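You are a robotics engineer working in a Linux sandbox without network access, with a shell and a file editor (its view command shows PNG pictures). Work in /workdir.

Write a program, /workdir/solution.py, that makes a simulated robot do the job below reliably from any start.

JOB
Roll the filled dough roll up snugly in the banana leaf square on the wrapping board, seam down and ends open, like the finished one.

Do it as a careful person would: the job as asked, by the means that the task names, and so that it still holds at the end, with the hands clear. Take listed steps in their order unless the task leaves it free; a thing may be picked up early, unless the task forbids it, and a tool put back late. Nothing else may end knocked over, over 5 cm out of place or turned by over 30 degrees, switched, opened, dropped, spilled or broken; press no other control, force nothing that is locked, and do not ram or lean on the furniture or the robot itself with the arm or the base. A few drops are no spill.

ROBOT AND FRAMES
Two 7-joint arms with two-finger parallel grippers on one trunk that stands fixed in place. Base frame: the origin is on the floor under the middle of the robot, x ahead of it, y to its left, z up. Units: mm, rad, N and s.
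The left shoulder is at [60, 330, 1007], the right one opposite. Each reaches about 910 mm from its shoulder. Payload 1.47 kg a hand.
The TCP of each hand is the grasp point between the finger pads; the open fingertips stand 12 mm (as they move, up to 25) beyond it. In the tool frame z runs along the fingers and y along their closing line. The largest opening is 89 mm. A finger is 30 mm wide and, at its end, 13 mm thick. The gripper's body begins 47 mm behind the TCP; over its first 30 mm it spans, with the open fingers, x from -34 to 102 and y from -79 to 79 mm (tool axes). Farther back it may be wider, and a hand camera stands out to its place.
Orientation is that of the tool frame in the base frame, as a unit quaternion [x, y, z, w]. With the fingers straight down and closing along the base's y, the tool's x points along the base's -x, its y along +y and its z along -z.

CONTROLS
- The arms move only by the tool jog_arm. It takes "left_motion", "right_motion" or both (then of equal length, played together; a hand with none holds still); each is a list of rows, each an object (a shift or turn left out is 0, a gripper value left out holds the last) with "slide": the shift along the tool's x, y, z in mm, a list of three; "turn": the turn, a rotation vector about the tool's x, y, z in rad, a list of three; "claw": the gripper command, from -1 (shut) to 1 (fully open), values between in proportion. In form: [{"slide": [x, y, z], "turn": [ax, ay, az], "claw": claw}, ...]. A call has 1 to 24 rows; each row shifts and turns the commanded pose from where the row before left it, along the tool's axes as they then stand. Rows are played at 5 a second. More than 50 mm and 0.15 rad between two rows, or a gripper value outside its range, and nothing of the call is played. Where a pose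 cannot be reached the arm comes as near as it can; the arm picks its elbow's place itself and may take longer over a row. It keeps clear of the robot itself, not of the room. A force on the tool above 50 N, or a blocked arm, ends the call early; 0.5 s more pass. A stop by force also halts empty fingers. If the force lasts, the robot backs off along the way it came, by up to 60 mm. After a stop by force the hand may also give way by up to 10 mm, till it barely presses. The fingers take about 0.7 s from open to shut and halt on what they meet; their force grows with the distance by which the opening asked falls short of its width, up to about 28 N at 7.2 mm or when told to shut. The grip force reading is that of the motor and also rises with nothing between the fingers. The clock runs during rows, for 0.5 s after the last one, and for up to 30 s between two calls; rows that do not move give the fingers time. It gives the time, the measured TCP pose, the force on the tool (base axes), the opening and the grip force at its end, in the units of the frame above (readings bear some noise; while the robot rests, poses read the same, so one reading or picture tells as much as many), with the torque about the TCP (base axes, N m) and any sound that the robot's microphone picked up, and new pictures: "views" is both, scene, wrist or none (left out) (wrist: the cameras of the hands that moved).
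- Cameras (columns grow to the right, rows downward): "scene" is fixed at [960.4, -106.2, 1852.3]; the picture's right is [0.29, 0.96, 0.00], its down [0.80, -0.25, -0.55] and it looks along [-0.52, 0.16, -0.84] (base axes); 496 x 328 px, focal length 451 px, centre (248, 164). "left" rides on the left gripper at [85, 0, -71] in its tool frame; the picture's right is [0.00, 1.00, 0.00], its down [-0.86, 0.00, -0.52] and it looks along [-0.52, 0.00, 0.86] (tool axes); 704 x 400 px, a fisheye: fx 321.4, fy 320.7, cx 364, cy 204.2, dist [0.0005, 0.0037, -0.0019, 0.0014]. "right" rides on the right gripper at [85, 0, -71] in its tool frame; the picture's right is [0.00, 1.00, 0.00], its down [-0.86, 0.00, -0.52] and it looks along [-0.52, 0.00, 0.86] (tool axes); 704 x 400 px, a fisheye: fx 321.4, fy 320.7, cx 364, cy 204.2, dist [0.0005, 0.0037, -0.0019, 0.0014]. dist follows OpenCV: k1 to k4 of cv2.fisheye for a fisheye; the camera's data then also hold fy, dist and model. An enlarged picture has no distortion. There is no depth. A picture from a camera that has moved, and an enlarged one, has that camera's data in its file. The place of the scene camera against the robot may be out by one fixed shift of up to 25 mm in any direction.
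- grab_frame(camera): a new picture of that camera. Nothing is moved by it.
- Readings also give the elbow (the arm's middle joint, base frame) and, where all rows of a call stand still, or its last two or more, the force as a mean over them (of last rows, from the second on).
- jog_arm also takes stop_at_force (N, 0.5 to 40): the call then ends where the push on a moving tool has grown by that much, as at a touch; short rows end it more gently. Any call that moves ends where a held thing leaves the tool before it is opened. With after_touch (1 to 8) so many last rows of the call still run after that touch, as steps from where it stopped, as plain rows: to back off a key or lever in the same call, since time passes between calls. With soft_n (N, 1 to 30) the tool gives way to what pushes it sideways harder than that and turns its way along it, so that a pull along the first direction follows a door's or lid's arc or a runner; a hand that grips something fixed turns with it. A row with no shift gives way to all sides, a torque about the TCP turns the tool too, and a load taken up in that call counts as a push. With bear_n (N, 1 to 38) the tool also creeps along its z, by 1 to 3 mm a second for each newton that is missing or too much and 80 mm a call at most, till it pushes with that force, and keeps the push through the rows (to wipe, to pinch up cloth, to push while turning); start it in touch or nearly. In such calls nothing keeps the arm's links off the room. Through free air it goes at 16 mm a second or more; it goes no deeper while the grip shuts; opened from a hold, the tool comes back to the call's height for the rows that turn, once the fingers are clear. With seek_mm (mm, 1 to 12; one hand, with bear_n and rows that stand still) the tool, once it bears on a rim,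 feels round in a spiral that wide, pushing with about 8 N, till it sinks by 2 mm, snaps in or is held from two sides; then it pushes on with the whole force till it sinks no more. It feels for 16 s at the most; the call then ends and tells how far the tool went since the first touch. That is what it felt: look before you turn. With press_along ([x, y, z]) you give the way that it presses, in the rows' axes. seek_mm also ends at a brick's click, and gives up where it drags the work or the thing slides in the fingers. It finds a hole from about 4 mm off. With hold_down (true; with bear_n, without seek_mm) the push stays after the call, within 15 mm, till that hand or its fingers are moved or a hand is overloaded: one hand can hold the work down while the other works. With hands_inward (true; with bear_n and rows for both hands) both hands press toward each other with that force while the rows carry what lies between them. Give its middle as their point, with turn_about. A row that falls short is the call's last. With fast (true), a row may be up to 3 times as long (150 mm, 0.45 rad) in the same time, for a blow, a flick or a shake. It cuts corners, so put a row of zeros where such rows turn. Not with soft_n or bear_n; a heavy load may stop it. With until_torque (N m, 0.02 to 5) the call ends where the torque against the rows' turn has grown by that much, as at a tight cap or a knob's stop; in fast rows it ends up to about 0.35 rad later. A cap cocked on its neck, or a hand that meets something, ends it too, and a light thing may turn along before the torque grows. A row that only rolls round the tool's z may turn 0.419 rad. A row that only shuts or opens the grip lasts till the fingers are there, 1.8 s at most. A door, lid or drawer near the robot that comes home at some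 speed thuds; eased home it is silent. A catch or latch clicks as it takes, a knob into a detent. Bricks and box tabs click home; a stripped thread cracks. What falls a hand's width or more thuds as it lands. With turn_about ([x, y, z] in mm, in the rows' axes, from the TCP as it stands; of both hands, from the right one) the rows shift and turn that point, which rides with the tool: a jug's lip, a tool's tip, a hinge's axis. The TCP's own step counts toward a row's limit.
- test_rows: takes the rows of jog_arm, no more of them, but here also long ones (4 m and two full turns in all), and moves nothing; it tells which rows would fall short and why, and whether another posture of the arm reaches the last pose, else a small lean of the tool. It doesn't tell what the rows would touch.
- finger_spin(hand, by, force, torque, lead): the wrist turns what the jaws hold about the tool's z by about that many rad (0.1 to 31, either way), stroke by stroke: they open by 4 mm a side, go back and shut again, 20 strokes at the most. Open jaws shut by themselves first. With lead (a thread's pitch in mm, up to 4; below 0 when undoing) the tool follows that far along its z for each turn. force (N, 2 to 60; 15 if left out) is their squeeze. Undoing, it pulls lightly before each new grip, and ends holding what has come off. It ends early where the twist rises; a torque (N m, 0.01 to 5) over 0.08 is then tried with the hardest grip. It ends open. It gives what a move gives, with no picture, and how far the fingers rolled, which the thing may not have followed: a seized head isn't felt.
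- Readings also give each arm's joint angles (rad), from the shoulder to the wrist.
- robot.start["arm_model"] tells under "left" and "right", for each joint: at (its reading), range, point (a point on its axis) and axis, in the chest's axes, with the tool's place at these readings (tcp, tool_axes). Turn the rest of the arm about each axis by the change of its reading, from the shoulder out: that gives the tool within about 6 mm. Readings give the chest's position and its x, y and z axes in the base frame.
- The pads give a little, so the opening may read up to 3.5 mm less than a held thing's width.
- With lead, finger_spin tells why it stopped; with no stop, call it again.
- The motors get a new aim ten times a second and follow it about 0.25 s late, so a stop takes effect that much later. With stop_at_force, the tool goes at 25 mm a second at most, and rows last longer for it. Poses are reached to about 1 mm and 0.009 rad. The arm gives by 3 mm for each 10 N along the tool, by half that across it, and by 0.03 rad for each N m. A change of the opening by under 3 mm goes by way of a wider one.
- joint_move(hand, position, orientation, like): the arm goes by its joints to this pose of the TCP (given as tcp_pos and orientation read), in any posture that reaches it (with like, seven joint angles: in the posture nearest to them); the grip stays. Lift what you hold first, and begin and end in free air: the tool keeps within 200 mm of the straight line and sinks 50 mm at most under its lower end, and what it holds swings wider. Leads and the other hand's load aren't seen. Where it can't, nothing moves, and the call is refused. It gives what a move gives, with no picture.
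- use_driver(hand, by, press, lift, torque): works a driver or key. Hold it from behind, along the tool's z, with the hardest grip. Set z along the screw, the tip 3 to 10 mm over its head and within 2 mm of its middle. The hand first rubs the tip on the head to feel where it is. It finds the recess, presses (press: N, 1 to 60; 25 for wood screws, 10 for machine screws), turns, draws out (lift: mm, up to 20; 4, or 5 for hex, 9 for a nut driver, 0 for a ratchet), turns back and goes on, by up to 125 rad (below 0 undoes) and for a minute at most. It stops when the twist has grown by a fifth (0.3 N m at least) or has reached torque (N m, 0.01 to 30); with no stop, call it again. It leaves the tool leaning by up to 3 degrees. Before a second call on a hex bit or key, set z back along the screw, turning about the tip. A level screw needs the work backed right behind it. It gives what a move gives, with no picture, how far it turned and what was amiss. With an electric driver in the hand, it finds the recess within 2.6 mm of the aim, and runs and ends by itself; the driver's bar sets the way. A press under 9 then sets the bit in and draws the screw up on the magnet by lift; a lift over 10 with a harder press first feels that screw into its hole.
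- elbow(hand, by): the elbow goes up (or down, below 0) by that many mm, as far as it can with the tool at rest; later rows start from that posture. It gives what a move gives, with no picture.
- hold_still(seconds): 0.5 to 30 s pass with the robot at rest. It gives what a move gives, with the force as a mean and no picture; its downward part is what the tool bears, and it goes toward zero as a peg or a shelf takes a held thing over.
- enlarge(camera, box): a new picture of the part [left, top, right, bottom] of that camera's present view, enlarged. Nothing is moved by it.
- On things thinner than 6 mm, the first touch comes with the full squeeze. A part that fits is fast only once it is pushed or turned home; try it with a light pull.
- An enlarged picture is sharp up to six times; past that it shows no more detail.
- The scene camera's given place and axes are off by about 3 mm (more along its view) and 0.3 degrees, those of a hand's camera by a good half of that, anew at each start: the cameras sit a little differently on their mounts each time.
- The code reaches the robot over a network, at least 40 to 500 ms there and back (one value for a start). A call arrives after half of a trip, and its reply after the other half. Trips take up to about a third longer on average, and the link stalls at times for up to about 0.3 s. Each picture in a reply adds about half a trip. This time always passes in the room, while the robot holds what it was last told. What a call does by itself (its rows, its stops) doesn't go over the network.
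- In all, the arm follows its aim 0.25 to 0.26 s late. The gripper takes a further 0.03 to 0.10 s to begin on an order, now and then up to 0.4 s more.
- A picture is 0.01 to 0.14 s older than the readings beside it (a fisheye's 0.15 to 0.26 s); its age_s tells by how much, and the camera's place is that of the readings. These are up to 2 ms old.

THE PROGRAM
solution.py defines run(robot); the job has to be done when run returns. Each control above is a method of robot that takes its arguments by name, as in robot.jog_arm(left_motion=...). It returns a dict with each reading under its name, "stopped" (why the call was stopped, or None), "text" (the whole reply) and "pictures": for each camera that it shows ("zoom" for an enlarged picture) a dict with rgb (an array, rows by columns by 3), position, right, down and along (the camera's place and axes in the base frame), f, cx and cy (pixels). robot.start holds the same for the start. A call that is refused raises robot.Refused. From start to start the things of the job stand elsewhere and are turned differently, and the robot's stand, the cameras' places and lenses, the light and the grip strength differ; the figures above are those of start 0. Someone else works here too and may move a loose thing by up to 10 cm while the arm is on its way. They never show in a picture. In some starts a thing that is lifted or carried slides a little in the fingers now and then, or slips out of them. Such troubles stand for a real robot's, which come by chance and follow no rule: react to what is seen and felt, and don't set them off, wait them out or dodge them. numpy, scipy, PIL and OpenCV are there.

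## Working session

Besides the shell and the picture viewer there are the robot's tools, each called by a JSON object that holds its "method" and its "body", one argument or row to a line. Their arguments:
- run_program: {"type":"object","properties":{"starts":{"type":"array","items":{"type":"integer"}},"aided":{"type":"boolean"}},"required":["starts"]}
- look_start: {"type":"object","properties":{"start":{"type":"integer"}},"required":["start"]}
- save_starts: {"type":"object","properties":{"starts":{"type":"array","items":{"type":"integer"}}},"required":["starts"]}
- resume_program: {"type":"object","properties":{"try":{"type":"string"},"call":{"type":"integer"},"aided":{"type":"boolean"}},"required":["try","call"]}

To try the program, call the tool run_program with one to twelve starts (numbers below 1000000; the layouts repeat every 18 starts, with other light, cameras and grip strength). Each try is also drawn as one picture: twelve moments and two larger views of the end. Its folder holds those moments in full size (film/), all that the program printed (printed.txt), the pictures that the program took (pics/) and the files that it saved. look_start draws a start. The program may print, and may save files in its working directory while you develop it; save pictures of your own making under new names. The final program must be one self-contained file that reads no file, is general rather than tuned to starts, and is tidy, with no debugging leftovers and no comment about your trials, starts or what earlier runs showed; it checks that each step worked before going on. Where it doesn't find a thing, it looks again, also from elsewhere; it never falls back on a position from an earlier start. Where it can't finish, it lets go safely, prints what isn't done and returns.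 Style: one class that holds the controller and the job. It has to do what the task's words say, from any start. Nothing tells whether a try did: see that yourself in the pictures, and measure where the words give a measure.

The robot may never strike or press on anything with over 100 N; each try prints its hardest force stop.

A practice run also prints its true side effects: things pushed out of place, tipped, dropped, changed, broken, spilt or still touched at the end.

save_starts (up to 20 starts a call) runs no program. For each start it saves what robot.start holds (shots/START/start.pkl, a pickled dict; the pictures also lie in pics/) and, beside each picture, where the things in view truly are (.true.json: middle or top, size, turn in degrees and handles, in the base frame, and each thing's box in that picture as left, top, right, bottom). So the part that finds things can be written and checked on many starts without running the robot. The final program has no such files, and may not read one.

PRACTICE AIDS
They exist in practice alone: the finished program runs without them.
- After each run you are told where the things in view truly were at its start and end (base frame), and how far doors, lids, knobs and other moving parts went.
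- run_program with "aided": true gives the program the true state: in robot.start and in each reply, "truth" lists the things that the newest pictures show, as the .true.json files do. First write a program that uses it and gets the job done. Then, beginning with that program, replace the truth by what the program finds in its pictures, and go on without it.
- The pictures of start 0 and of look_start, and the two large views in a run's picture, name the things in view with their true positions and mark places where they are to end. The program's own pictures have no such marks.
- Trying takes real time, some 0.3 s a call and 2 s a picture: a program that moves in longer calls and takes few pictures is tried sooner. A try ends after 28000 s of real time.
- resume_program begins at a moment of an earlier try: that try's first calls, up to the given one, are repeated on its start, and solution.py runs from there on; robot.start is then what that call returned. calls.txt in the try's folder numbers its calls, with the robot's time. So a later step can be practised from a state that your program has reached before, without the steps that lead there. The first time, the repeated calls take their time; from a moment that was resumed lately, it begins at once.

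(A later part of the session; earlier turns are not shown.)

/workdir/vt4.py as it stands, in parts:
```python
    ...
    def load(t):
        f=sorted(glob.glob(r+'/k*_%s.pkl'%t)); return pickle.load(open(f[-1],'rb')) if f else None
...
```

View /workdir/m.png

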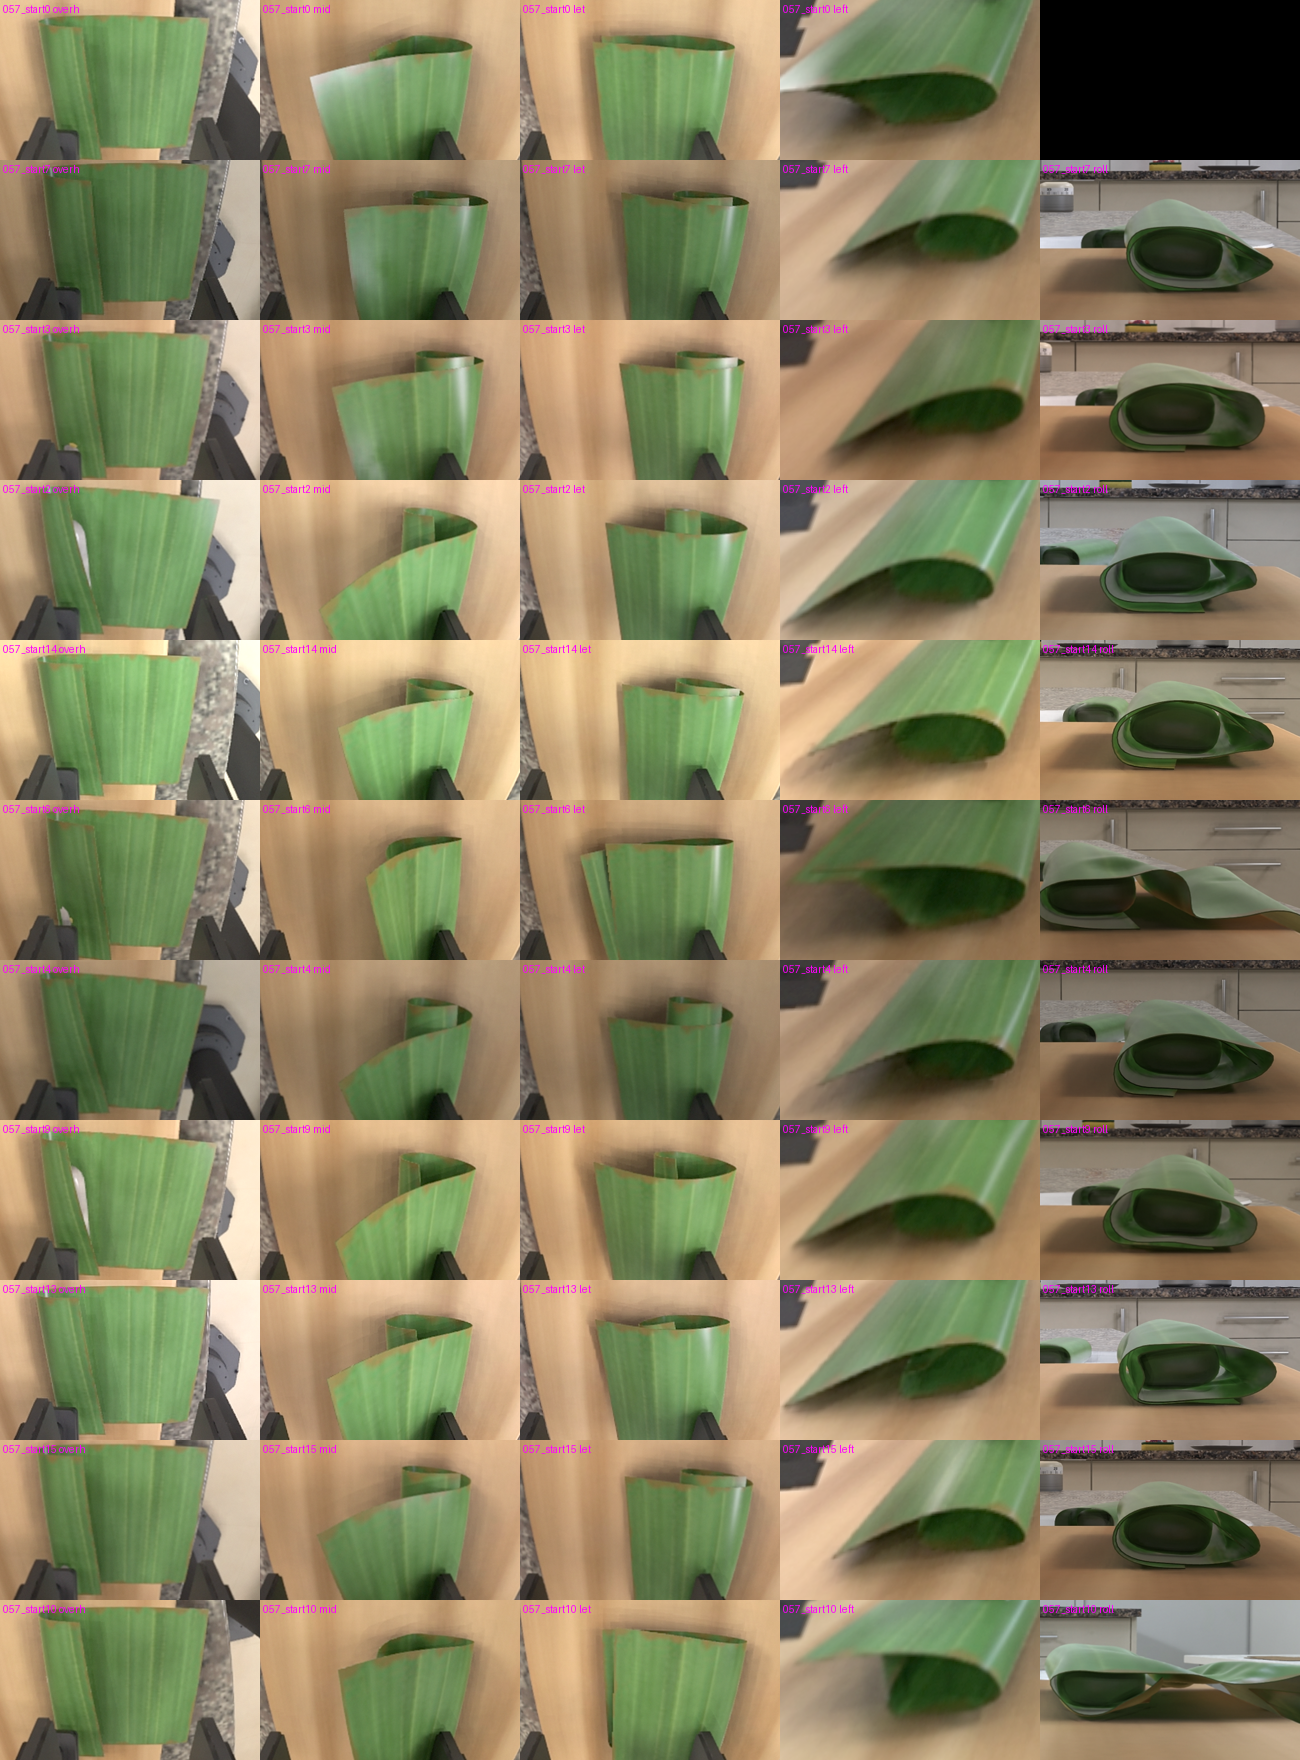

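```bash
cd /workdir; python3 - <<'E'
import glob,pickle,numpy as np
for r in sorted(glob.glob('runs/05[0-3]*')):
    s=r[5:]+': '
    fs=sorted(glob.glob(r+'/k*.pkl')); last=[f for f in fs if 'survey' in f]
    for f in last[-1:]+[f for f in fs if any(t in f for t in ('clamped','turned','opened','kept'))]:
        d=pickle.load(open(f,'rb')); T=d['truth']
        if 'banana leaf square' not in T or 'filled dough roll' not in T: s+=' ?'; continue
        e=np.array([np.cos(d['yaw']),np.sin(d['yaw']),0]); g=np.array([-e[1],e[0],0]); C=np.array(T['banana leaf square']['corners']); C=C[np.argsort(C@e)]
        B=C[2:] if ('survey' in f or 'clamped' in f) else C[:2]; x=B[1]-B[0]
        s+=' %s %+.1f/%+.0f'%(f.split('_')[-1][:4],-np.degrees(np.arctan((x@e)/(x@g))),(np.degrees(np.radians(T['filled dough roll']['yaw']+90)-d['yaw'])+90)%180-90)
        if 'kept' in f: s+=' top %d'%(T['banana leaf square']['top_z']-818)
    print(s)
E
tail -5 runs/057_start8/calls.txt; grep -c joint_move runs/05[347]*/calls.txt | sed 's/runs.//; s/.calls.txt//' | paste - - - - - -; python3 -c "
import pickle,glob
d=pickle.load(open(sorted(glob.glob('/workdir/runs/057_start8/k*.pkl'))[-1],'rb')); print(d['origin'],d['yaw'])"; sed -n 1,200p kin.py | head -60
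```

```text
050_start1:  surv +0.9/+0 clam +2.0/+1 turn -2.2/+0 open -1.9/+0 kept +0.2/+0 top 30
050_start10:  surv +0.4/+2 clam -1.8/+1 turn -5.0/+0 open -3.9/+1 kept -1.2/+3 top 32
050_start12:  surv +0.5/+1 clam -2.0/-1 turn -3.1/+0 open -2.4/+0 kept -5.2/-3 top 29
050_start3:  surv +0.1/+1 clam -0.6/+0 turn -1.0/+0 open -1.0/+1 kept -0.6/+1 top 30
050_start7:  surv +0.2/+1 clam -0.2/+0 turn +0.5/+0 open +1.2/+2 kept +1.6/+2 top 30
050_start8:  surv +0.5/+1 clam -2.5/+0 turn -2.0/+0 open -3.0/-1 kept -4.5/-3 top 32
051_start1:  surv +0.2/+1 clam -3.6/+1 turn -1.9/+1 open -1.5/+2 kept -1.5/+1 top 29
051_start10:  surv -0.1/+0 clam +1.4/+2 turn +0.4/+2 open -0.7/+2 kept +0.4/+2 top 33
051_start12:  surv -0.2/+0 clam -0.2/+2 turn -0.2/+2 open -0.6/+1 kept -0.2/+1 top 28
051_start3:  surv +0.8/+1 clam -0.3/+0 turn -5.9/+1 open -5.9/+1 kept -6.3/+0 top 29
051_start7:  surv +0.2/+1 clam -0.5/+1 turn -2.3/+1 open -2.6/+0 kept -2.6/+0 top 30
051_start8:  surv -0.5/+2 clam -1.5/+1 turn -3.5/+0 open -2.0/+1 kept -2.0/+1 top 30
052_start1:  surv +0.2/+0 clam +0.9/+1 turn +0.9/+1 open +0.9/+1 kept +0.9/+1 top 30
052_start10:  surv +0.4/+2 clam -0.7/+1 turn -1.2/+0 open -1.2/+0 kept -0.6/-1 top 29
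052_start12:  surv -0.9/+0 clam -0.6/+2 turn -1.3/+2 open -1.3/+1 kept -0.6/+1 top 24
052_start17:  surv +0.4/+1 clam -0.0/+1 turn -1.8/+0 open -2.1/+0 kept -1.4/+0 top 28
052_start3:  surv -0.3/+0 clam +0.1/+0 turn -4.2/+0 open -3.5/+0 kept -3.5/+0 top 30
052_start6:  surv +0.2/+2 clam -1.9/+1 turn -2.2/+1 open -1.5/+1 kept -1.5/+1 top 29
052_start7:  surv +0.2/+0 clam -0.5/+1 turn -3.7/+0 open -3.4/+0 kept -0.2/-1 top 33
052_start8:  surv +1.0/+0 clam -0.5/+0 turn -1.0/+0 open +0.0/+1 kept -0.5/+1 top 31
053_start1:  surv -0.5/+2 clam -2.2/+0 turn -4.4/+1 open -3.6/+2 kept -2.6/+1 top 32
053_start10:  surv +0.4/+1 clam -3.4/+0 turn -2.3/+0 open -1.2/+1 kept -0.2/+2 top 30
053_start12:  surv -0.6/+0 clam -2.0/+0 turn -2.4/+0 open -2.7/+0 kept -3.1/+0 top 27
053_start17:  surv +0.7/+0 clam -0.7/+0 turn -0.0/+0 open +0.7/+1 kept +0.7/+1 top 33
053_start3:  surv -1.0/-1 clam -3.5/+0 turn -3.5/+0 open -2.1/+2 kept -2.8/+0 top 31
053_start6:  surv -0.5/+1 clam -2.2/+0 turn +4.5/+0 open +3.8/+0 kept +3.8/-1 top 28
053_start7:  surv -0.2/-1 clam -0.9/+0 turn -2.6/+1 open -2.6/+1 kept -3.0/+0 top 30
053_start8:  surv +0.5/+1 clam +0.0/+1 turn +1.0/+1 open +2.0/+1 kept -0.5/-2 top 42
96 191.3 s jog_arm
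97 193.4 s jog_arm
98 193.8 s grab_frame
99 195.5 s jog_arm
100 195.9 s test_rows
053_start1:3	053_start10:4	053_start12:3	053_start17:3	053_start3:3	053_start6:3
053_start7:3	053_start8:4	054_start0:6	054_start11:3	054_start13:5	054_start14:6
054_start16:3	054_start2:6	054_start4:5	054_start5:3	054_start7:6	054_start9:5
057_start0:2	057_start10:4	057_start13:3	057_start14:3	057_start15:3	057_start2:3
057_start3:3	057_start4:3	057_start6:3	057_start7:3	057_start8:2	057_start9:3
[ 351.32989145 -134.16341337  818.        ] -0.06533978680014825
import numpy as np, pickle, json
from scipy.spatial.transform import Rotation as Rot
from lib import frame,unit,UP,tip
def rodr(a,t):
    K=np.array([[0,-a[2],a[1]],[a[2],0,-a[0]],[-a[1],a[0],0]]); return np.eye(3)+np.sin(t)*K+(1-np.cos(t))*K@K
class Arm:
    def __init__(s,st,h):
        m=st['arm_model'][h]; s.q0=np.array(m['at']); s.rng=np.array(m['range']); c=np.array(st['chest position'])
        s.pt=np.array(m['point'])+c; s.ax=np.array([unit(a) for a in m['axis']]); s.tcp=np.array(m['tcp'])+c; s.R=np.array(m['tool_axes']).T
    def fk(s,q):
        R=np.eye(3); t=np.zeros(3); P=[];A=[]
        for i in range(7):
            P.append(R@s.pt[i]+t); A.append(R@s.ax[i]); r=rodr(s.ax[i],q[i]-s.q0[i]); t=R@(s.pt[i]-r@s.pt[i])+t; R=R@r
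        return R@s.tcp+t,R@s.R,np.array(P),np.array(A)
    def ik(s,p,R,q=None,n=80):
        q=(s.q0 if q is None else q).copy()
        for _ in range(n):
            x,X,P,A=s.fk(q); e=np.r_[p-x,200*Rot.from_matrix(R@X.T).as_rotvec()]
            if np.linalg.norm(e)<.3: break
            J=np.vstack([np.cross(A,x-P).T,200*A.T]); d=J.T@np.linalg.solve(J@J.T+100*np.eye(6),e)
            q=q+d*min(1,.3/np.abs(d).max()); q[:6]=np.clip(q[:6],s.rng[:6,0],s.rng[:6,1])
        return q,np.linalg.norm(e)
def layout(s):
    th={}
    for c in ['scene','left','right']:
        for t in json.load(open(f'shots/{s}/pics/000_{c}.true.json'))['things']: th[t['name']]=t
    c=np.array(th['banana leaf square']['corners']); u=max([c[1]-c[0],c[2]-c[1]],key=np.linalg.norm); u=unit(u)*np.sign(u[0])
    return th,c.mean(0)-75*u,u,np.cross(UP,u),pickle.load(open(f'shots/{s}/start.pkl','rb'))
if __name__=='__main__':
    for s in range(18):
        th,o,u,v,st=layout(s); out='%2d '%s
        for h in ('right','left'):
            a=Arm(st,h)
            for psi in ((0,) if h=='right' else (0,25)):
              for uu in (0,50,90):
                ok=[]
                for sg in (1,-1):
                    q=None; last=None
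                    for t in ([-30,-25,-20,-15,-10,-5]+list(range(0,65,5)) if sg>0 else range(0,-65,-5)):
                        T=Rot.from_rotvec(v*np.radians(t)).as_matrix()@Rot.from_rotvec(-u*np.radians(psi)).as_matrix()
                        R=T@frame(-UP,u); q,e=a.ik(o+uu*u+UP*10-R[:,2]*25,R,q)
                        if e<1 and q[3]>0.55: last=t
                        elif last is not None: break
                    ok.append(last)
                out+=' %s%d/%d:%s..%s'%(h[0],psi,uu,ok[1],ok[0])
              out+=' |'
        print(out, 'tub',np.round([(np.array(th['starch tub lid']['centre'])-o)@x for x in (u,v)]))
```

```bash
cd /workdir; ls; cat build.sh; wc -l src/*; cat src/a_head.py src/a2_pictures.py src/b_motion.py
```

```text
__pycache__
all_scene.png
bl.py
build.sh
e1.py
e10.py
e11.py
e12.py
e13.py
e14.py
e15.py
e16.py
e17.py
e18.py
e19.py
e2.py
e20.py
e21.py
e22.py
e23.py
e3.py
e4.py
e5.py
e6.py
e7.py
e8.py
e9.py
exp.sh
kin.py
kk.py
km.py
lib.py
m.png
m1.png
mont.py
ov.py
pics
post.py
pv.py
reach.py
res.py
runs
rv.py
shots
sm.py
sm2.py
solution.py
src
st.py
start0
strip.py
t1.py
tg.py
tw.py
vt1.py
vt2.py
vt3.py
vt4.py
vt5.py
xp
#!/bin/bash
cd /workdir; cat src/a_head.py src/a2_pictures.py src/b_motion.py src/c_vision.py src/d_job.py > solution.py
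[ -n "$1" ] && cat src/x_dev.py src/x_var.py >> solution.py
[ "$1" = exp -o "$1" = res ] && cat src/x_exp.py >> solution.py
[ "$1" = res ] && cat src/x_res.py >> solution.py
python3 -c "import solution"
  142 src/a2_pictures.py
   75 src/a_head.py
  145 src/b_motion.py
  144 src/c_vision.py
  317 src/d_job.py
    6 src/v_test.py
   79 src/x_aided.py
   76 src/x_dev.py
   23 src/x_exp.py
    8 src/x_res.py
    1 src/x_var.py
 1016 total
"""Rolls the filled dough roll up in the banana leaf square, seam down and ends open.

The work is described in the board's frame: u runs from the board's near edge away from
the robot, v along that edge to the left, z up from the board's top.

1. The dough is laid across the leaf, and the leaf is slid till it overhangs the near edge.
2. The short flap is scooped up and held against the dough, and both are turned half round.
3. The short flap is laid over the dough; the left hand keeps it down.
4. The long flap is scooped up, rolled over the short one and drawn tight.
5. The roll is lifted a little and set down on the free end, which its weight then holds.
"""
import cv2
import numpy as np
from scipy import ndimage, optimize
from scipy.spatial.transform import Rotation

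UP = np.array([0.0, 0.0, 1.0])
COUNTER_Z, SAUCER_Z, BOARD_Z = 800.0, 804.5, 818.0
BOARD_SIZE = (190.0, 260.0)
LEAF_SIZE = (150.0, 115.0)
LEAF_RIM = 1.2         # the leaf's brown rim, which lies outside its green
DOUGH_SIZE = (26.0, 72.0)
DOUGH_MIDDLE = 8.5     # height of the dough's middle over what it lies on
SHORT_FLAP = 56.0      # leaf between its near edge and the middle of the dough
OVERHANG = 20.0        # leaf beyond the board's edge, for a finger to get under
ASIDE = -8.0           # the right hand works this far off the middle, to leave the left room
GRIP = 22.0            # the opening that holds the dough without crushing it
NEAR, MIDDLE, FAR = -1, 0, 1
AHEAD = np.array([550.0, 0.0, BOARD_Z])
RIGHT_SHOULDER = np.array([60.0, -330.0, 1007.0])
LOOKOUTS = ((450, -100, 1100), (400, 120, 1100), (480, -300, 1100))
LEFT_REST = np.array([330.0, 520.0, 1150.0])
LEFT_WAYS = ((130, 100), (170, 140), (220, 200), (280, 160), (150, 220))
LEFT_POSTURE = (0.2, 0.2, 0.25, 2.5, -0.5, -0.7, -1.4)
RIGHT_POSTURE = (0.5, 0.0, 0.0, 1.9, 0.0, 1.4, -1.5)
WRIST_OVER = (1.0, -0.3, 0.0, 2.9, 1.6, -0.9, 0.9)


class Setback(Exception):
    """A step did not come out as it should."""


def unit(vector):
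    return np.asarray(vector, float) / np.linalg.norm(vector)


def heading(angle):
    return np.array([np.cos(angle), np.sin(angle), 0.0])


def wrap(angle, period=2 * np.pi):
    return (angle + period / 2) % period - period / 2


def nearest(angle, to):
    """Of the two headings of a line, the one nearer to the heading `to`."""
    return to + wrap(angle - to, np.pi)


def at_height(point, z):
    return np.array([point[0], point[1], z])


def tool_axes(along, closing):
    """Orientation with the fingers pointing `along` and closing on the line `closing`."""
    z = unit(along)
    y = unit(closing - z * (closing @ z))
    return np.column_stack([np.cross(y, z), y, z])


def tip_reach(width):
    """How far the fingertips stand beyond the TCP at this opening."""
    return np.sqrt(55.0 ** 2 - (width / 2 - 9.0) ** 2) - 29.0


def colours_at(picture, points):
    """The colours that a hand's camera shows at a grid of points; black where it shows none."""
    rays = points - picture["position"]
    right, down, along = (rays @ picture[axis] for axis in ("right", "down", "along"))
    off_axis = np.hypot(right, down) + 1e-9
    angle = np.arctan2(off_axis, along)
    scale = angle * np.polyval([*picture["dist"][::-1], 1], angle ** 2) / off_axis
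    columns = picture["cx"] + picture["f"] * scale * right
    rows = picture["cy"] + picture["fy"] * scale * down
    return cv2.remap(np.ascontiguousarray(picture["rgb"]), columns.astype("f4"), rows.astype("f4"),
                     cv2.INTER_LINEAR).astype("f4")


def grid(centre, angle, along, across):
    """Level grid of points: its rows lie `along` the heading, its columns `across` it."""
    return (centre + np.multiply.outer(along, heading(angle))[:, None]
            + np.multiply.outer(across, heading(angle + np.pi / 2))[None])


def is_green(colours):
    red, green, blue = np.moveaxis(colours, -1, 0)
    return green - np.maximum(red, blue) > 0.045 * (red + green + blue + 20)


def is_wood(colours):
    red, green, blue = np.moveaxis(colours, -1, 0)
    total = red + green + blue + 20
    return (red - green > 0.05 * total) & (red - blue > 0.125 * total) & (green > 1.2 * blue)


def is_blue(colours):
    return colours[..., 2] > 1.3 * colours[..., 0]


def is_yellow(colours):
    red, green, blue = np.moveaxis(colours, -1, 0)
    return (green > 1.5 * blue) & (green > 0.82 * red) & (green < red)


def is_shown(colours):
    """False for the black fingers and for what lies outside the picture."""
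    return colours.max(-1) > 55


def greenness(colours):
    return colours[..., 1] - colours[..., 0]


def warmth(colours):
    return colours[..., 0] - colours[..., 2]


def whiteness(colours):
    """High for the white dough and for its yellow filling."""
    white = colours.min(-1) + np.minimum(warmth(colours), 0)
    return np.where(is_yellow(colours), colours[..., 1], np.maximum(white, 0.5 * colours.min(-1)))


def bareness(colours):
    """High for the dough and low for the leaf, in the light as in a shadow."""
    return -300 * greenness(colours) / (colours.sum(-1) + 20)


def box_mean(values, size, step):
    return cv2.blur(values.astype("f4"), tuple(int(side / step / 2) * 2 + 1 for side in size[::-1]))


def rim_mean(values, size, step, width=12):
    outer = np.add(size, 2 * width)
    return ((box_mean(values, outer, step) * np.prod(outer)
             - box_mean(values, size, step) * np.prod(size)) / (np.prod(outer) - np.prod(size)))


def leaf_score(colours, step):
    """How well a leaf square on wood fits at each point; about 1 at best."""
    green, wood = is_green(colours) * 1.0, is_wood(colours) * 1.0
    inside = box_mean(green - (is_shown(colours) & (green == 0)), LEAF_SIZE, step)
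    return inside * 0.6 + rim_mean(wood - green, LEAF_SIZE, step) * 0.4


def board_score(colours, step):
    wood = is_wood(colours) * 1.0
    other = is_shown(colours) & (wood == 0) & ~is_green(colours)
    return box_mean(wood - other, BOARD_SIZE, step) - rim_mean(wood, BOARD_SIZE, step)


def dough_score(colours, step):
    """By how much a patch of the dough's shape is whiter than each of its four sides.

    The filling counts too, since a lamp's glare on the counter may have the same shape.
    """
    white = np.log(whiteness(colours) + 10)
    around = np.where(colours.any(-1), white, 6.0)
    sides, ends = box_mean(around, (6, 50), step), box_mean(around, (18, 6), step)
    beside = [np.roll(sides, round(19 / step) * way, 0) for way in (-1, 1)]
    beyond = [np.roll(ends, round(42 / step) * way, 1) for way in (-1, 1)]
    contrast = box_mean(white, (22, 62), step) - np.max(beside + beyond, 0)
    return contrast * (1 + box_mean(is_yellow(colours), (10, 44), step))


def search(picture, score, centre, reach, step):
    """The best fit of a shape on the level of `centre`: its score, middle and heading."""
    ticks = np.arange(-reach - 150, reach + 150, step)
    within = np.hypot(*np.meshgrid(ticks, ticks)) < reach
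    best = (-np.inf, centre, 0.0)
    for angle in np.radians(np.arange(-90, 90, 5)):
        points = grid(centre, angle, ticks, ticks)
        scores = np.where(within, score(colours_at(picture, points), step), -np.inf)
        peak = np.unravel_index(scores.argmax(), scores.shape)
        if scores[peak] > best[0]:
            best = (scores[peak], points[peak], angle)
    return best


def fit_edges(picture, feature, centre, angle, size, reach):
    """Moves the sides of a level box onto the edges where `feature` falls off outward.

    Gives the box's middle, heading and size; a side that is not seen follows the one opposite.
    """
    half = np.array(size) / 2
    for reach in (reach, 3.0):
        steps = np.arange(-reach - 2, reach + 2, 0.25)
        equations, shifts = [], []
        for side in range(4):
            places = np.linspace(-0.8, 0.8, 25) * half[1 - side % 2]
            points = grid(centre, angle + side * np.pi / 2, half[side % 2] + steps, places)
            colours = colours_at(picture, points)
            fall = -ndimage.gaussian_filter1d(feature(colours), 3, axis=0, order=1)[8:-8]
            clear = (fall.max(0) > 1.2) & (colours.max(-1).min(0) > 25)
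            equations += [[*np.eye(4)[side], -place] for place in places[clear]]
            shifts += list(steps[8:-8][fall.argmax(0)][clear])
        equations += [[0.1, 0, 0.1, 0, 0], [0, 0.1, 0, 0.1, 0]]
        shifts += list(0.1 * (size - 2 * half))
        equations, shifts = np.array(equations), np.array(shifts)
        *out, turn = optimize.least_squares(lambda x: equations @ x - shifts, np.zeros(5),
                                            loss="soft_l1", f_scale=0.3).x
        centre = grid(centre, angle, [(out[0] - out[2]) / 2], [(out[1] - out[3]) / 2])[0, 0]
        half = half + np.add(out[:2], out[2:]) / 2
        angle += turn
    return centre, angle, 2 * half


class LeafRoller:
    def __init__(self, robot):
        self.robot = robot
        self.last = robot.start
        self.rest_axes = self.pose("left")[1]
        self.rest_posture = None
        self.left_at_work = False
        self.spin = np.pi / 2          # heading of the right hand's closing line, unwrapped
        self.turned = False            # right hand half a turn round, camera on its right
        self.aside = 0.0               # the v at which the right hand works
        self.camera_error = np.zeros(3)
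        self.origin = self.yaw = None  # the board's frame
        self.leaf = None               # middle of the leaf's near edge, heading of its length
        self.dough = None              # where the dough was last seen

    # ------------------------------------------------------------------ moving

    def pose(self, hand):
        return (np.array(self.last[hand + "_tcp_pos"], float),
                Rotation.from_quat(self.last[hand + "_orientation"]).as_matrix())

    def rows(self, hand, path, step, turn):
        """The rows that lead from the measured pose through (position, axes, opening) poses."""
        position, axes = self.pose(hand)
        rows = []
        for goal, goal_axes, width in path:
            twist = Rotation.from_matrix(axes.T @ goal_axes).as_rotvec()
            count = int(max(1, np.ceil(np.linalg.norm(goal - position) / step),
                            np.ceil(np.linalg.norm(twist) / turn)))
            for _ in range(count):
                row = {"slide": (axes.T @ (goal - position) / count).tolist(),
                       "turn": (twist / count).tolist()}
                if width is not None:
                    row["claw"] = float(np.clip(width / 44.5 - 1, -1, 1))
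                rows.append(row)
                axes = axes @ Rotation.from_rotvec(twist / count).as_matrix()
            position, axes = goal, goal_axes
        return rows

    def can_reach(self, hand, path):
        reply = self.robot.test_rows(**{hand + "_motion": self.rows(hand, path, 1000.0, 3.0)})
        return "would fall short" not in reply["text"]

    def move(self, hand, path, step=40.0, turn=0.14, wait=1, **options):
        """Goes through the poses; gives the reason of a stop, if there was one."""
        rows = self.rows(hand, path, step, turn) + [{"slide": [0, 0, 0]}] * wait
        for first in range(0, len(rows), 24):
            self.last = self.robot.jog_arm(**{hand + "_motion": rows[first:first + 24]}, **options)
            if self.last["stopped"]:
                return self.last["stopped"]
        if np.linalg.norm(self.pose(hand)[0] - path[-1][0]) > 12:
            return "out of reach"
        return None

    def go(self, hand, path, settle=False, **options):
        """Like move, for a path that has to be played to its end."""
        stopped = self.move(hand, path, **options)
        if stopped == "out of reach" or settle and not stopped:
            stopped = self.move(hand, path[-1:])
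        if stopped:
            raise Setback("the %s hand was stopped: %s" % (hand, stopped))

    def together(self, left, right):
        """Moves both hands at once through equally many poses that lie close together."""
        self.last = self.robot.jog_arm(left_motion=self.rows("left", left, 40.0, 0.14),
                                       right_motion=self.rows("right", right, 40.0, 0.14))
        if self.last["stopped"]:
            raise Setback("the hands were stopped: %s" % self.last["stopped"])

    def swing(self, hand, goals, posture):
        """Changes the arm's posture, going by its joints to the first goal it finds a way to."""
        for position, axes, _ in goals:
            try:
                self.last = self.robot.joint_move(
                    hand=hand, position=position.tolist(), like=list(posture),
                    orientation=Rotation.from_matrix(axes).as_quat().tolist())
            except self.robot.Refused:
                continue
            if self.last["stopped"]:
                raise Setback("the %s arm was stopped: %s" % (hand, self.last["stopped"]))
            return
        raise Setback("the %s arm found no way" % hand)

    def upright(self, tips, spin, width):
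        """Right-hand path to fingers straight down, closing along the heading `spin`.

        The wrist can't turn round and round, so the way from the last heading is spelled out.
        """
        start = self.pose("right")[0]
        goal = tips + UP * tip_reach(width)
        count = int(abs(spin - self.spin) / 1.2) + 1
        path = [(start + (goal - start) * share,
                 tool_axes(-UP, heading(self.spin + (spin - self.spin) * share)), width)
                for share in np.linspace(0, 1, count + 1)[1:]]
        self.spin = spin
        return path

    # ------------------------------------------------------------------ the board's frame

    def direction(self, u, v, z):
        return u * heading(self.yaw) + v * heading(self.yaw + np.pi / 2) + z * UP

    def point(self, u, v, z):
        return self.origin + self.direction(u, v, z)

    def local(self, point):
        offset = np.asarray(point, float) - self.origin
        return np.array([offset @ heading(self.yaw), offset @ heading(self.yaw + np.pi / 2),
                         offset[2]])

    def finger(self, side, u, z, lean, width):
        """Right-hand pose with the inner tip edge of one finger (or their middle) at u, z.

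        The fingers close along u; a positive lean tilts the hand toward the robot, in degrees.
        """
        lean = np.radians(lean)
        along = self.direction(np.sin(lean), 0, -np.cos(lean))
        across = self.direction(np.cos(lean), 0, np.sin(lean))
        position = (self.point(u, self.aside, z) - side * across * width / 2
                    - along * tip_reach(width))
        return position, tool_axes(along, -across if self.turned else across), width

    def stroke(self, side, points, pace=3.0):
        """Poses that lead a fingertip slowly through (u, z, lean, opening) points."""
        points = np.array(points, float)
        path = []
        for start, goal in zip(points, points[1:]):
            du, dz, dlean, dwidth = np.abs(goal - start)
            count = int(np.ceil(max(np.hypot(du, dz), dlean / 1.5, dwidth / 2, 0.1) / pace))
            path += [self.finger(side, *(start + (goal - start) * (i + 1) / count))
                     for i in range(count)]
        return path

    def trace(self, side, points, pace=3.0):
        """Plays a stroke piece by piece, each from the measured pose, so errors don't add up."""
        for piece in zip(points, points[1:]):
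            self.go("right", self.stroke(side, piece, pace), wait=0)

    def left_finger(self, u, v, z):
        """Left-hand pose, shut and reaching in from the left, its lower tip edge at u, v, z."""
        slant = np.radians(60)
        along = self.direction(0, -np.sin(slant), -np.cos(slant))
        across = self.direction(0, -np.cos(slant), np.sin(slant))
        return self.point(u, v, z) + 7 * across - along * tip_reach(0), tool_axes(along, -across), 0
```

```bash
cd /workdir; cat src/c_vision.py
```

```text
    # ------------------------------------------------------------------ looking

    def picture(self, hand="right"):
        picture = dict(self.robot.grab_frame(camera=hand)["pictures"][hand])
        if hand == "right":
            picture["position"] = picture["position"] + self.pose(hand)[1] @ self.camera_error
        return picture

    def look_from(self, tips, spin, width=89):
        self.go("right", self.upright(np.array(tips, float), spin, width), wait=2)
        return self.picture()

    def wide_views(self):
        """Pictures of the whole counter: from where the hand is, then from other places."""
        here = self.pose("right")[0]
        yield self.look_from(at_height(here, max(here[2], 1050)), self.spin)
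        for place in LOOKOUTS:
            yield self.look_from(place, self.spin)

    def find_leaf(self):
        """Finds the leaf roughly, and the dough too if the same picture shows it."""
        for picture in self.wide_views():
            score, centre, angle = search(picture, leaf_score, AHEAD, 450, 4)
            if score > 0.45:
                away = centre - RIGHT_SHOULDER
                if self.yaw is None:
                    self.yaw = nearest(angle, np.arctan2(away[1], away[0]))
                angle = nearest(angle, self.yaw)
                self.leaf = (centre - LEAF_SIZE[0] / 2 * heading(angle), angle)
                self.see_dough(picture, AHEAD, 520)
                return
        raise Setback("the leaf is not to be seen")

    def leaf_middle(self):
        edge, angle = self.leaf
        return edge + LEAF_SIZE[0] / 2 * heading(angle)

    def see_leaf(self, picture):
        """Measures the leaf near its last place; tells whether it is there."""
        score, centre, angle = search(picture, leaf_score, self.leaf_middle(), 150, 3)
        if score < 0.4:
            return False
        centre, angle, size = fit_edges(picture, greenness, centre, nearest(angle, self.yaw),
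                                        LEAF_SIZE, 10)
        self.leaf = (centre - (size[0] / 2 + LEAF_RIM) * heading(angle), angle)
        return True

    def see_board(self, picture):
        score, centre, angle = search(picture, board_score, self.leaf_middle(), 150, 4)
        if score < 0.25:
            return False
        centre, self.yaw, _ = fit_edges(picture, warmth, centre, nearest(angle, self.yaw),
                                        BOARD_SIZE, 10)
        self.origin = centre - BOARD_SIZE[0] / 2 * heading(self.yaw)
        return True

    def level_under(self, picture, centre, angle):
        """The height of what the dough lies on: the board, the saucer or the counter."""
        if self.origin is not None:
            u, v, _ = self.local(centre)
            if 0 < u < BOARD_SIZE[0] and abs(v) < BOARD_SIZE[1] / 2:
                return BOARD_Z
        beside = grid(centre, angle, [-19, 19], np.arange(-15, 16))
        return SAUCER_Z if is_blue(colours_at(picture, beside)).mean() > 0.55 else COUNTER_Z

    def see_dough(self, picture, around, reach):
        """The dough's middle and the heading across it, or None if it isn't within reach."""
        score, centre, angle = search(picture, dough_score, at_height(around, BOARD_Z), reach,
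                                      2 if reach < 200 else 3)
        if score < 0.6:
            return None
        ray = centre - picture["position"]
        height = self.level_under(picture, centre, angle) + DOUGH_MIDDLE
        centre = centre + ray * (height - centre[2]) / ray[2]
        self.dough, angle, _ = fit_edges(picture, whiteness, centre, angle, DOUGH_SIZE, 6)
        return self.dough, angle

    def survey(self):
        """Measures board and leaf from above; gives the dough's pose if it lies near them."""
        self.turned, self.aside = False, 0.0
        for _ in range(5):
            above = self.leaf_middle() - 15 * heading(self.yaw) + UP * 100
            picture = self.look_from(above, self.yaw)
            before = self.leaf_middle()
            if not (self.see_leaf(picture) and self.see_board(picture)):
                self.find_leaf()
            elif np.linalg.norm(self.leaf_middle() - before) < 25:
                return self.see_dough(picture, self.leaf_middle(), 130)
        raise Setback("the leaf and the board are not to be seen")

    def calibrate(self):
        """Sees the leaf from two opposite sides; the camera is off by half the difference."""
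        for _ in range(3):
            above = self.leaf_middle() + UP * 100
            sightings = [self.leaf_middle() for spin in (self.yaw - np.pi, self.yaw)
                         if self.see_leaf(self.look_from(above, spin))]
            if len(sightings) == 2 and np.linalg.norm(sightings[0] - sightings[1]) < 10:
                self.camera_error = self.pose("right")[1].T @ (sightings[0] - sightings[1]) / 2
                return

    def locate_dough(self):
        """Two close looks that agree give the dough's middle, a spin for it and a picture."""
        views = self.wide_views()
        while True:
            if self.dough is not None:
                above = at_height(self.dough, BOARD_Z + 70)
                seen = self.see_dough(self.look_from(above, self.spin, 70), above, 130)
                if seen:
                    above = at_height(self.dough, BOARD_Z + 70)
                    picture = self.look_from(above, self.easy_spin(seen[1]), 70)
                    seen = self.see_dough(picture, above, 20)
                if seen:
                    return seen[0], nearest(seen[1], self.spin), picture
            self.dough = None
            picture = next(views, None)
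            if picture is None:
                raise Setback("the dough is not to be seen")
            self.see_dough(picture, AHEAD, 520)

    def dough_on_leaf(self, u):
        """The u of the dough, which lies open on the leaf near the given u."""
        centre, _, size = fit_edges(self.picture(), bareness, self.point(u, 0, DOUGH_MIDDLE),
                                    self.yaw, DOUGH_SIZE, 9)
        if not 20 < size[0] < 32:
            raise Setback("the dough does not lie where it was put down")
        return self.local(centre)[0]

    def overhanging_edge(self):
        """The u of the edge of the leaf that stands out over the board."""
        centre, _, size = fit_edges(self.picture(), greenness, self.point(25 - OVERHANG, 0, 0),
                                    self.yaw, (50, LEAF_SIZE[1]), 10)
        return self.local(centre)[0] - size[0] / 2 - LEAF_RIM

    def see_roll(self):
        """The u of the middle of the rolled leaf, and its greatest width."""
        us = np.arange(-40.0, BOARD_SIZE[0])
        points = grid(self.point(0, 0, 12), self.yaw, us, np.arange(-45.0, 46.0))
        green = ndimage.binary_opening(is_green(colours_at(self.picture(), points)),
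                                       np.ones((3, 3)))
        if not green.any(0).all():
            raise Setback("the roll does not lie where it was put down")
        near, far = us[green.argmax(0)], us[::-1][green[::-1].argmax(0)]
        return np.median(near + far) / 2, (far - near).max()
```

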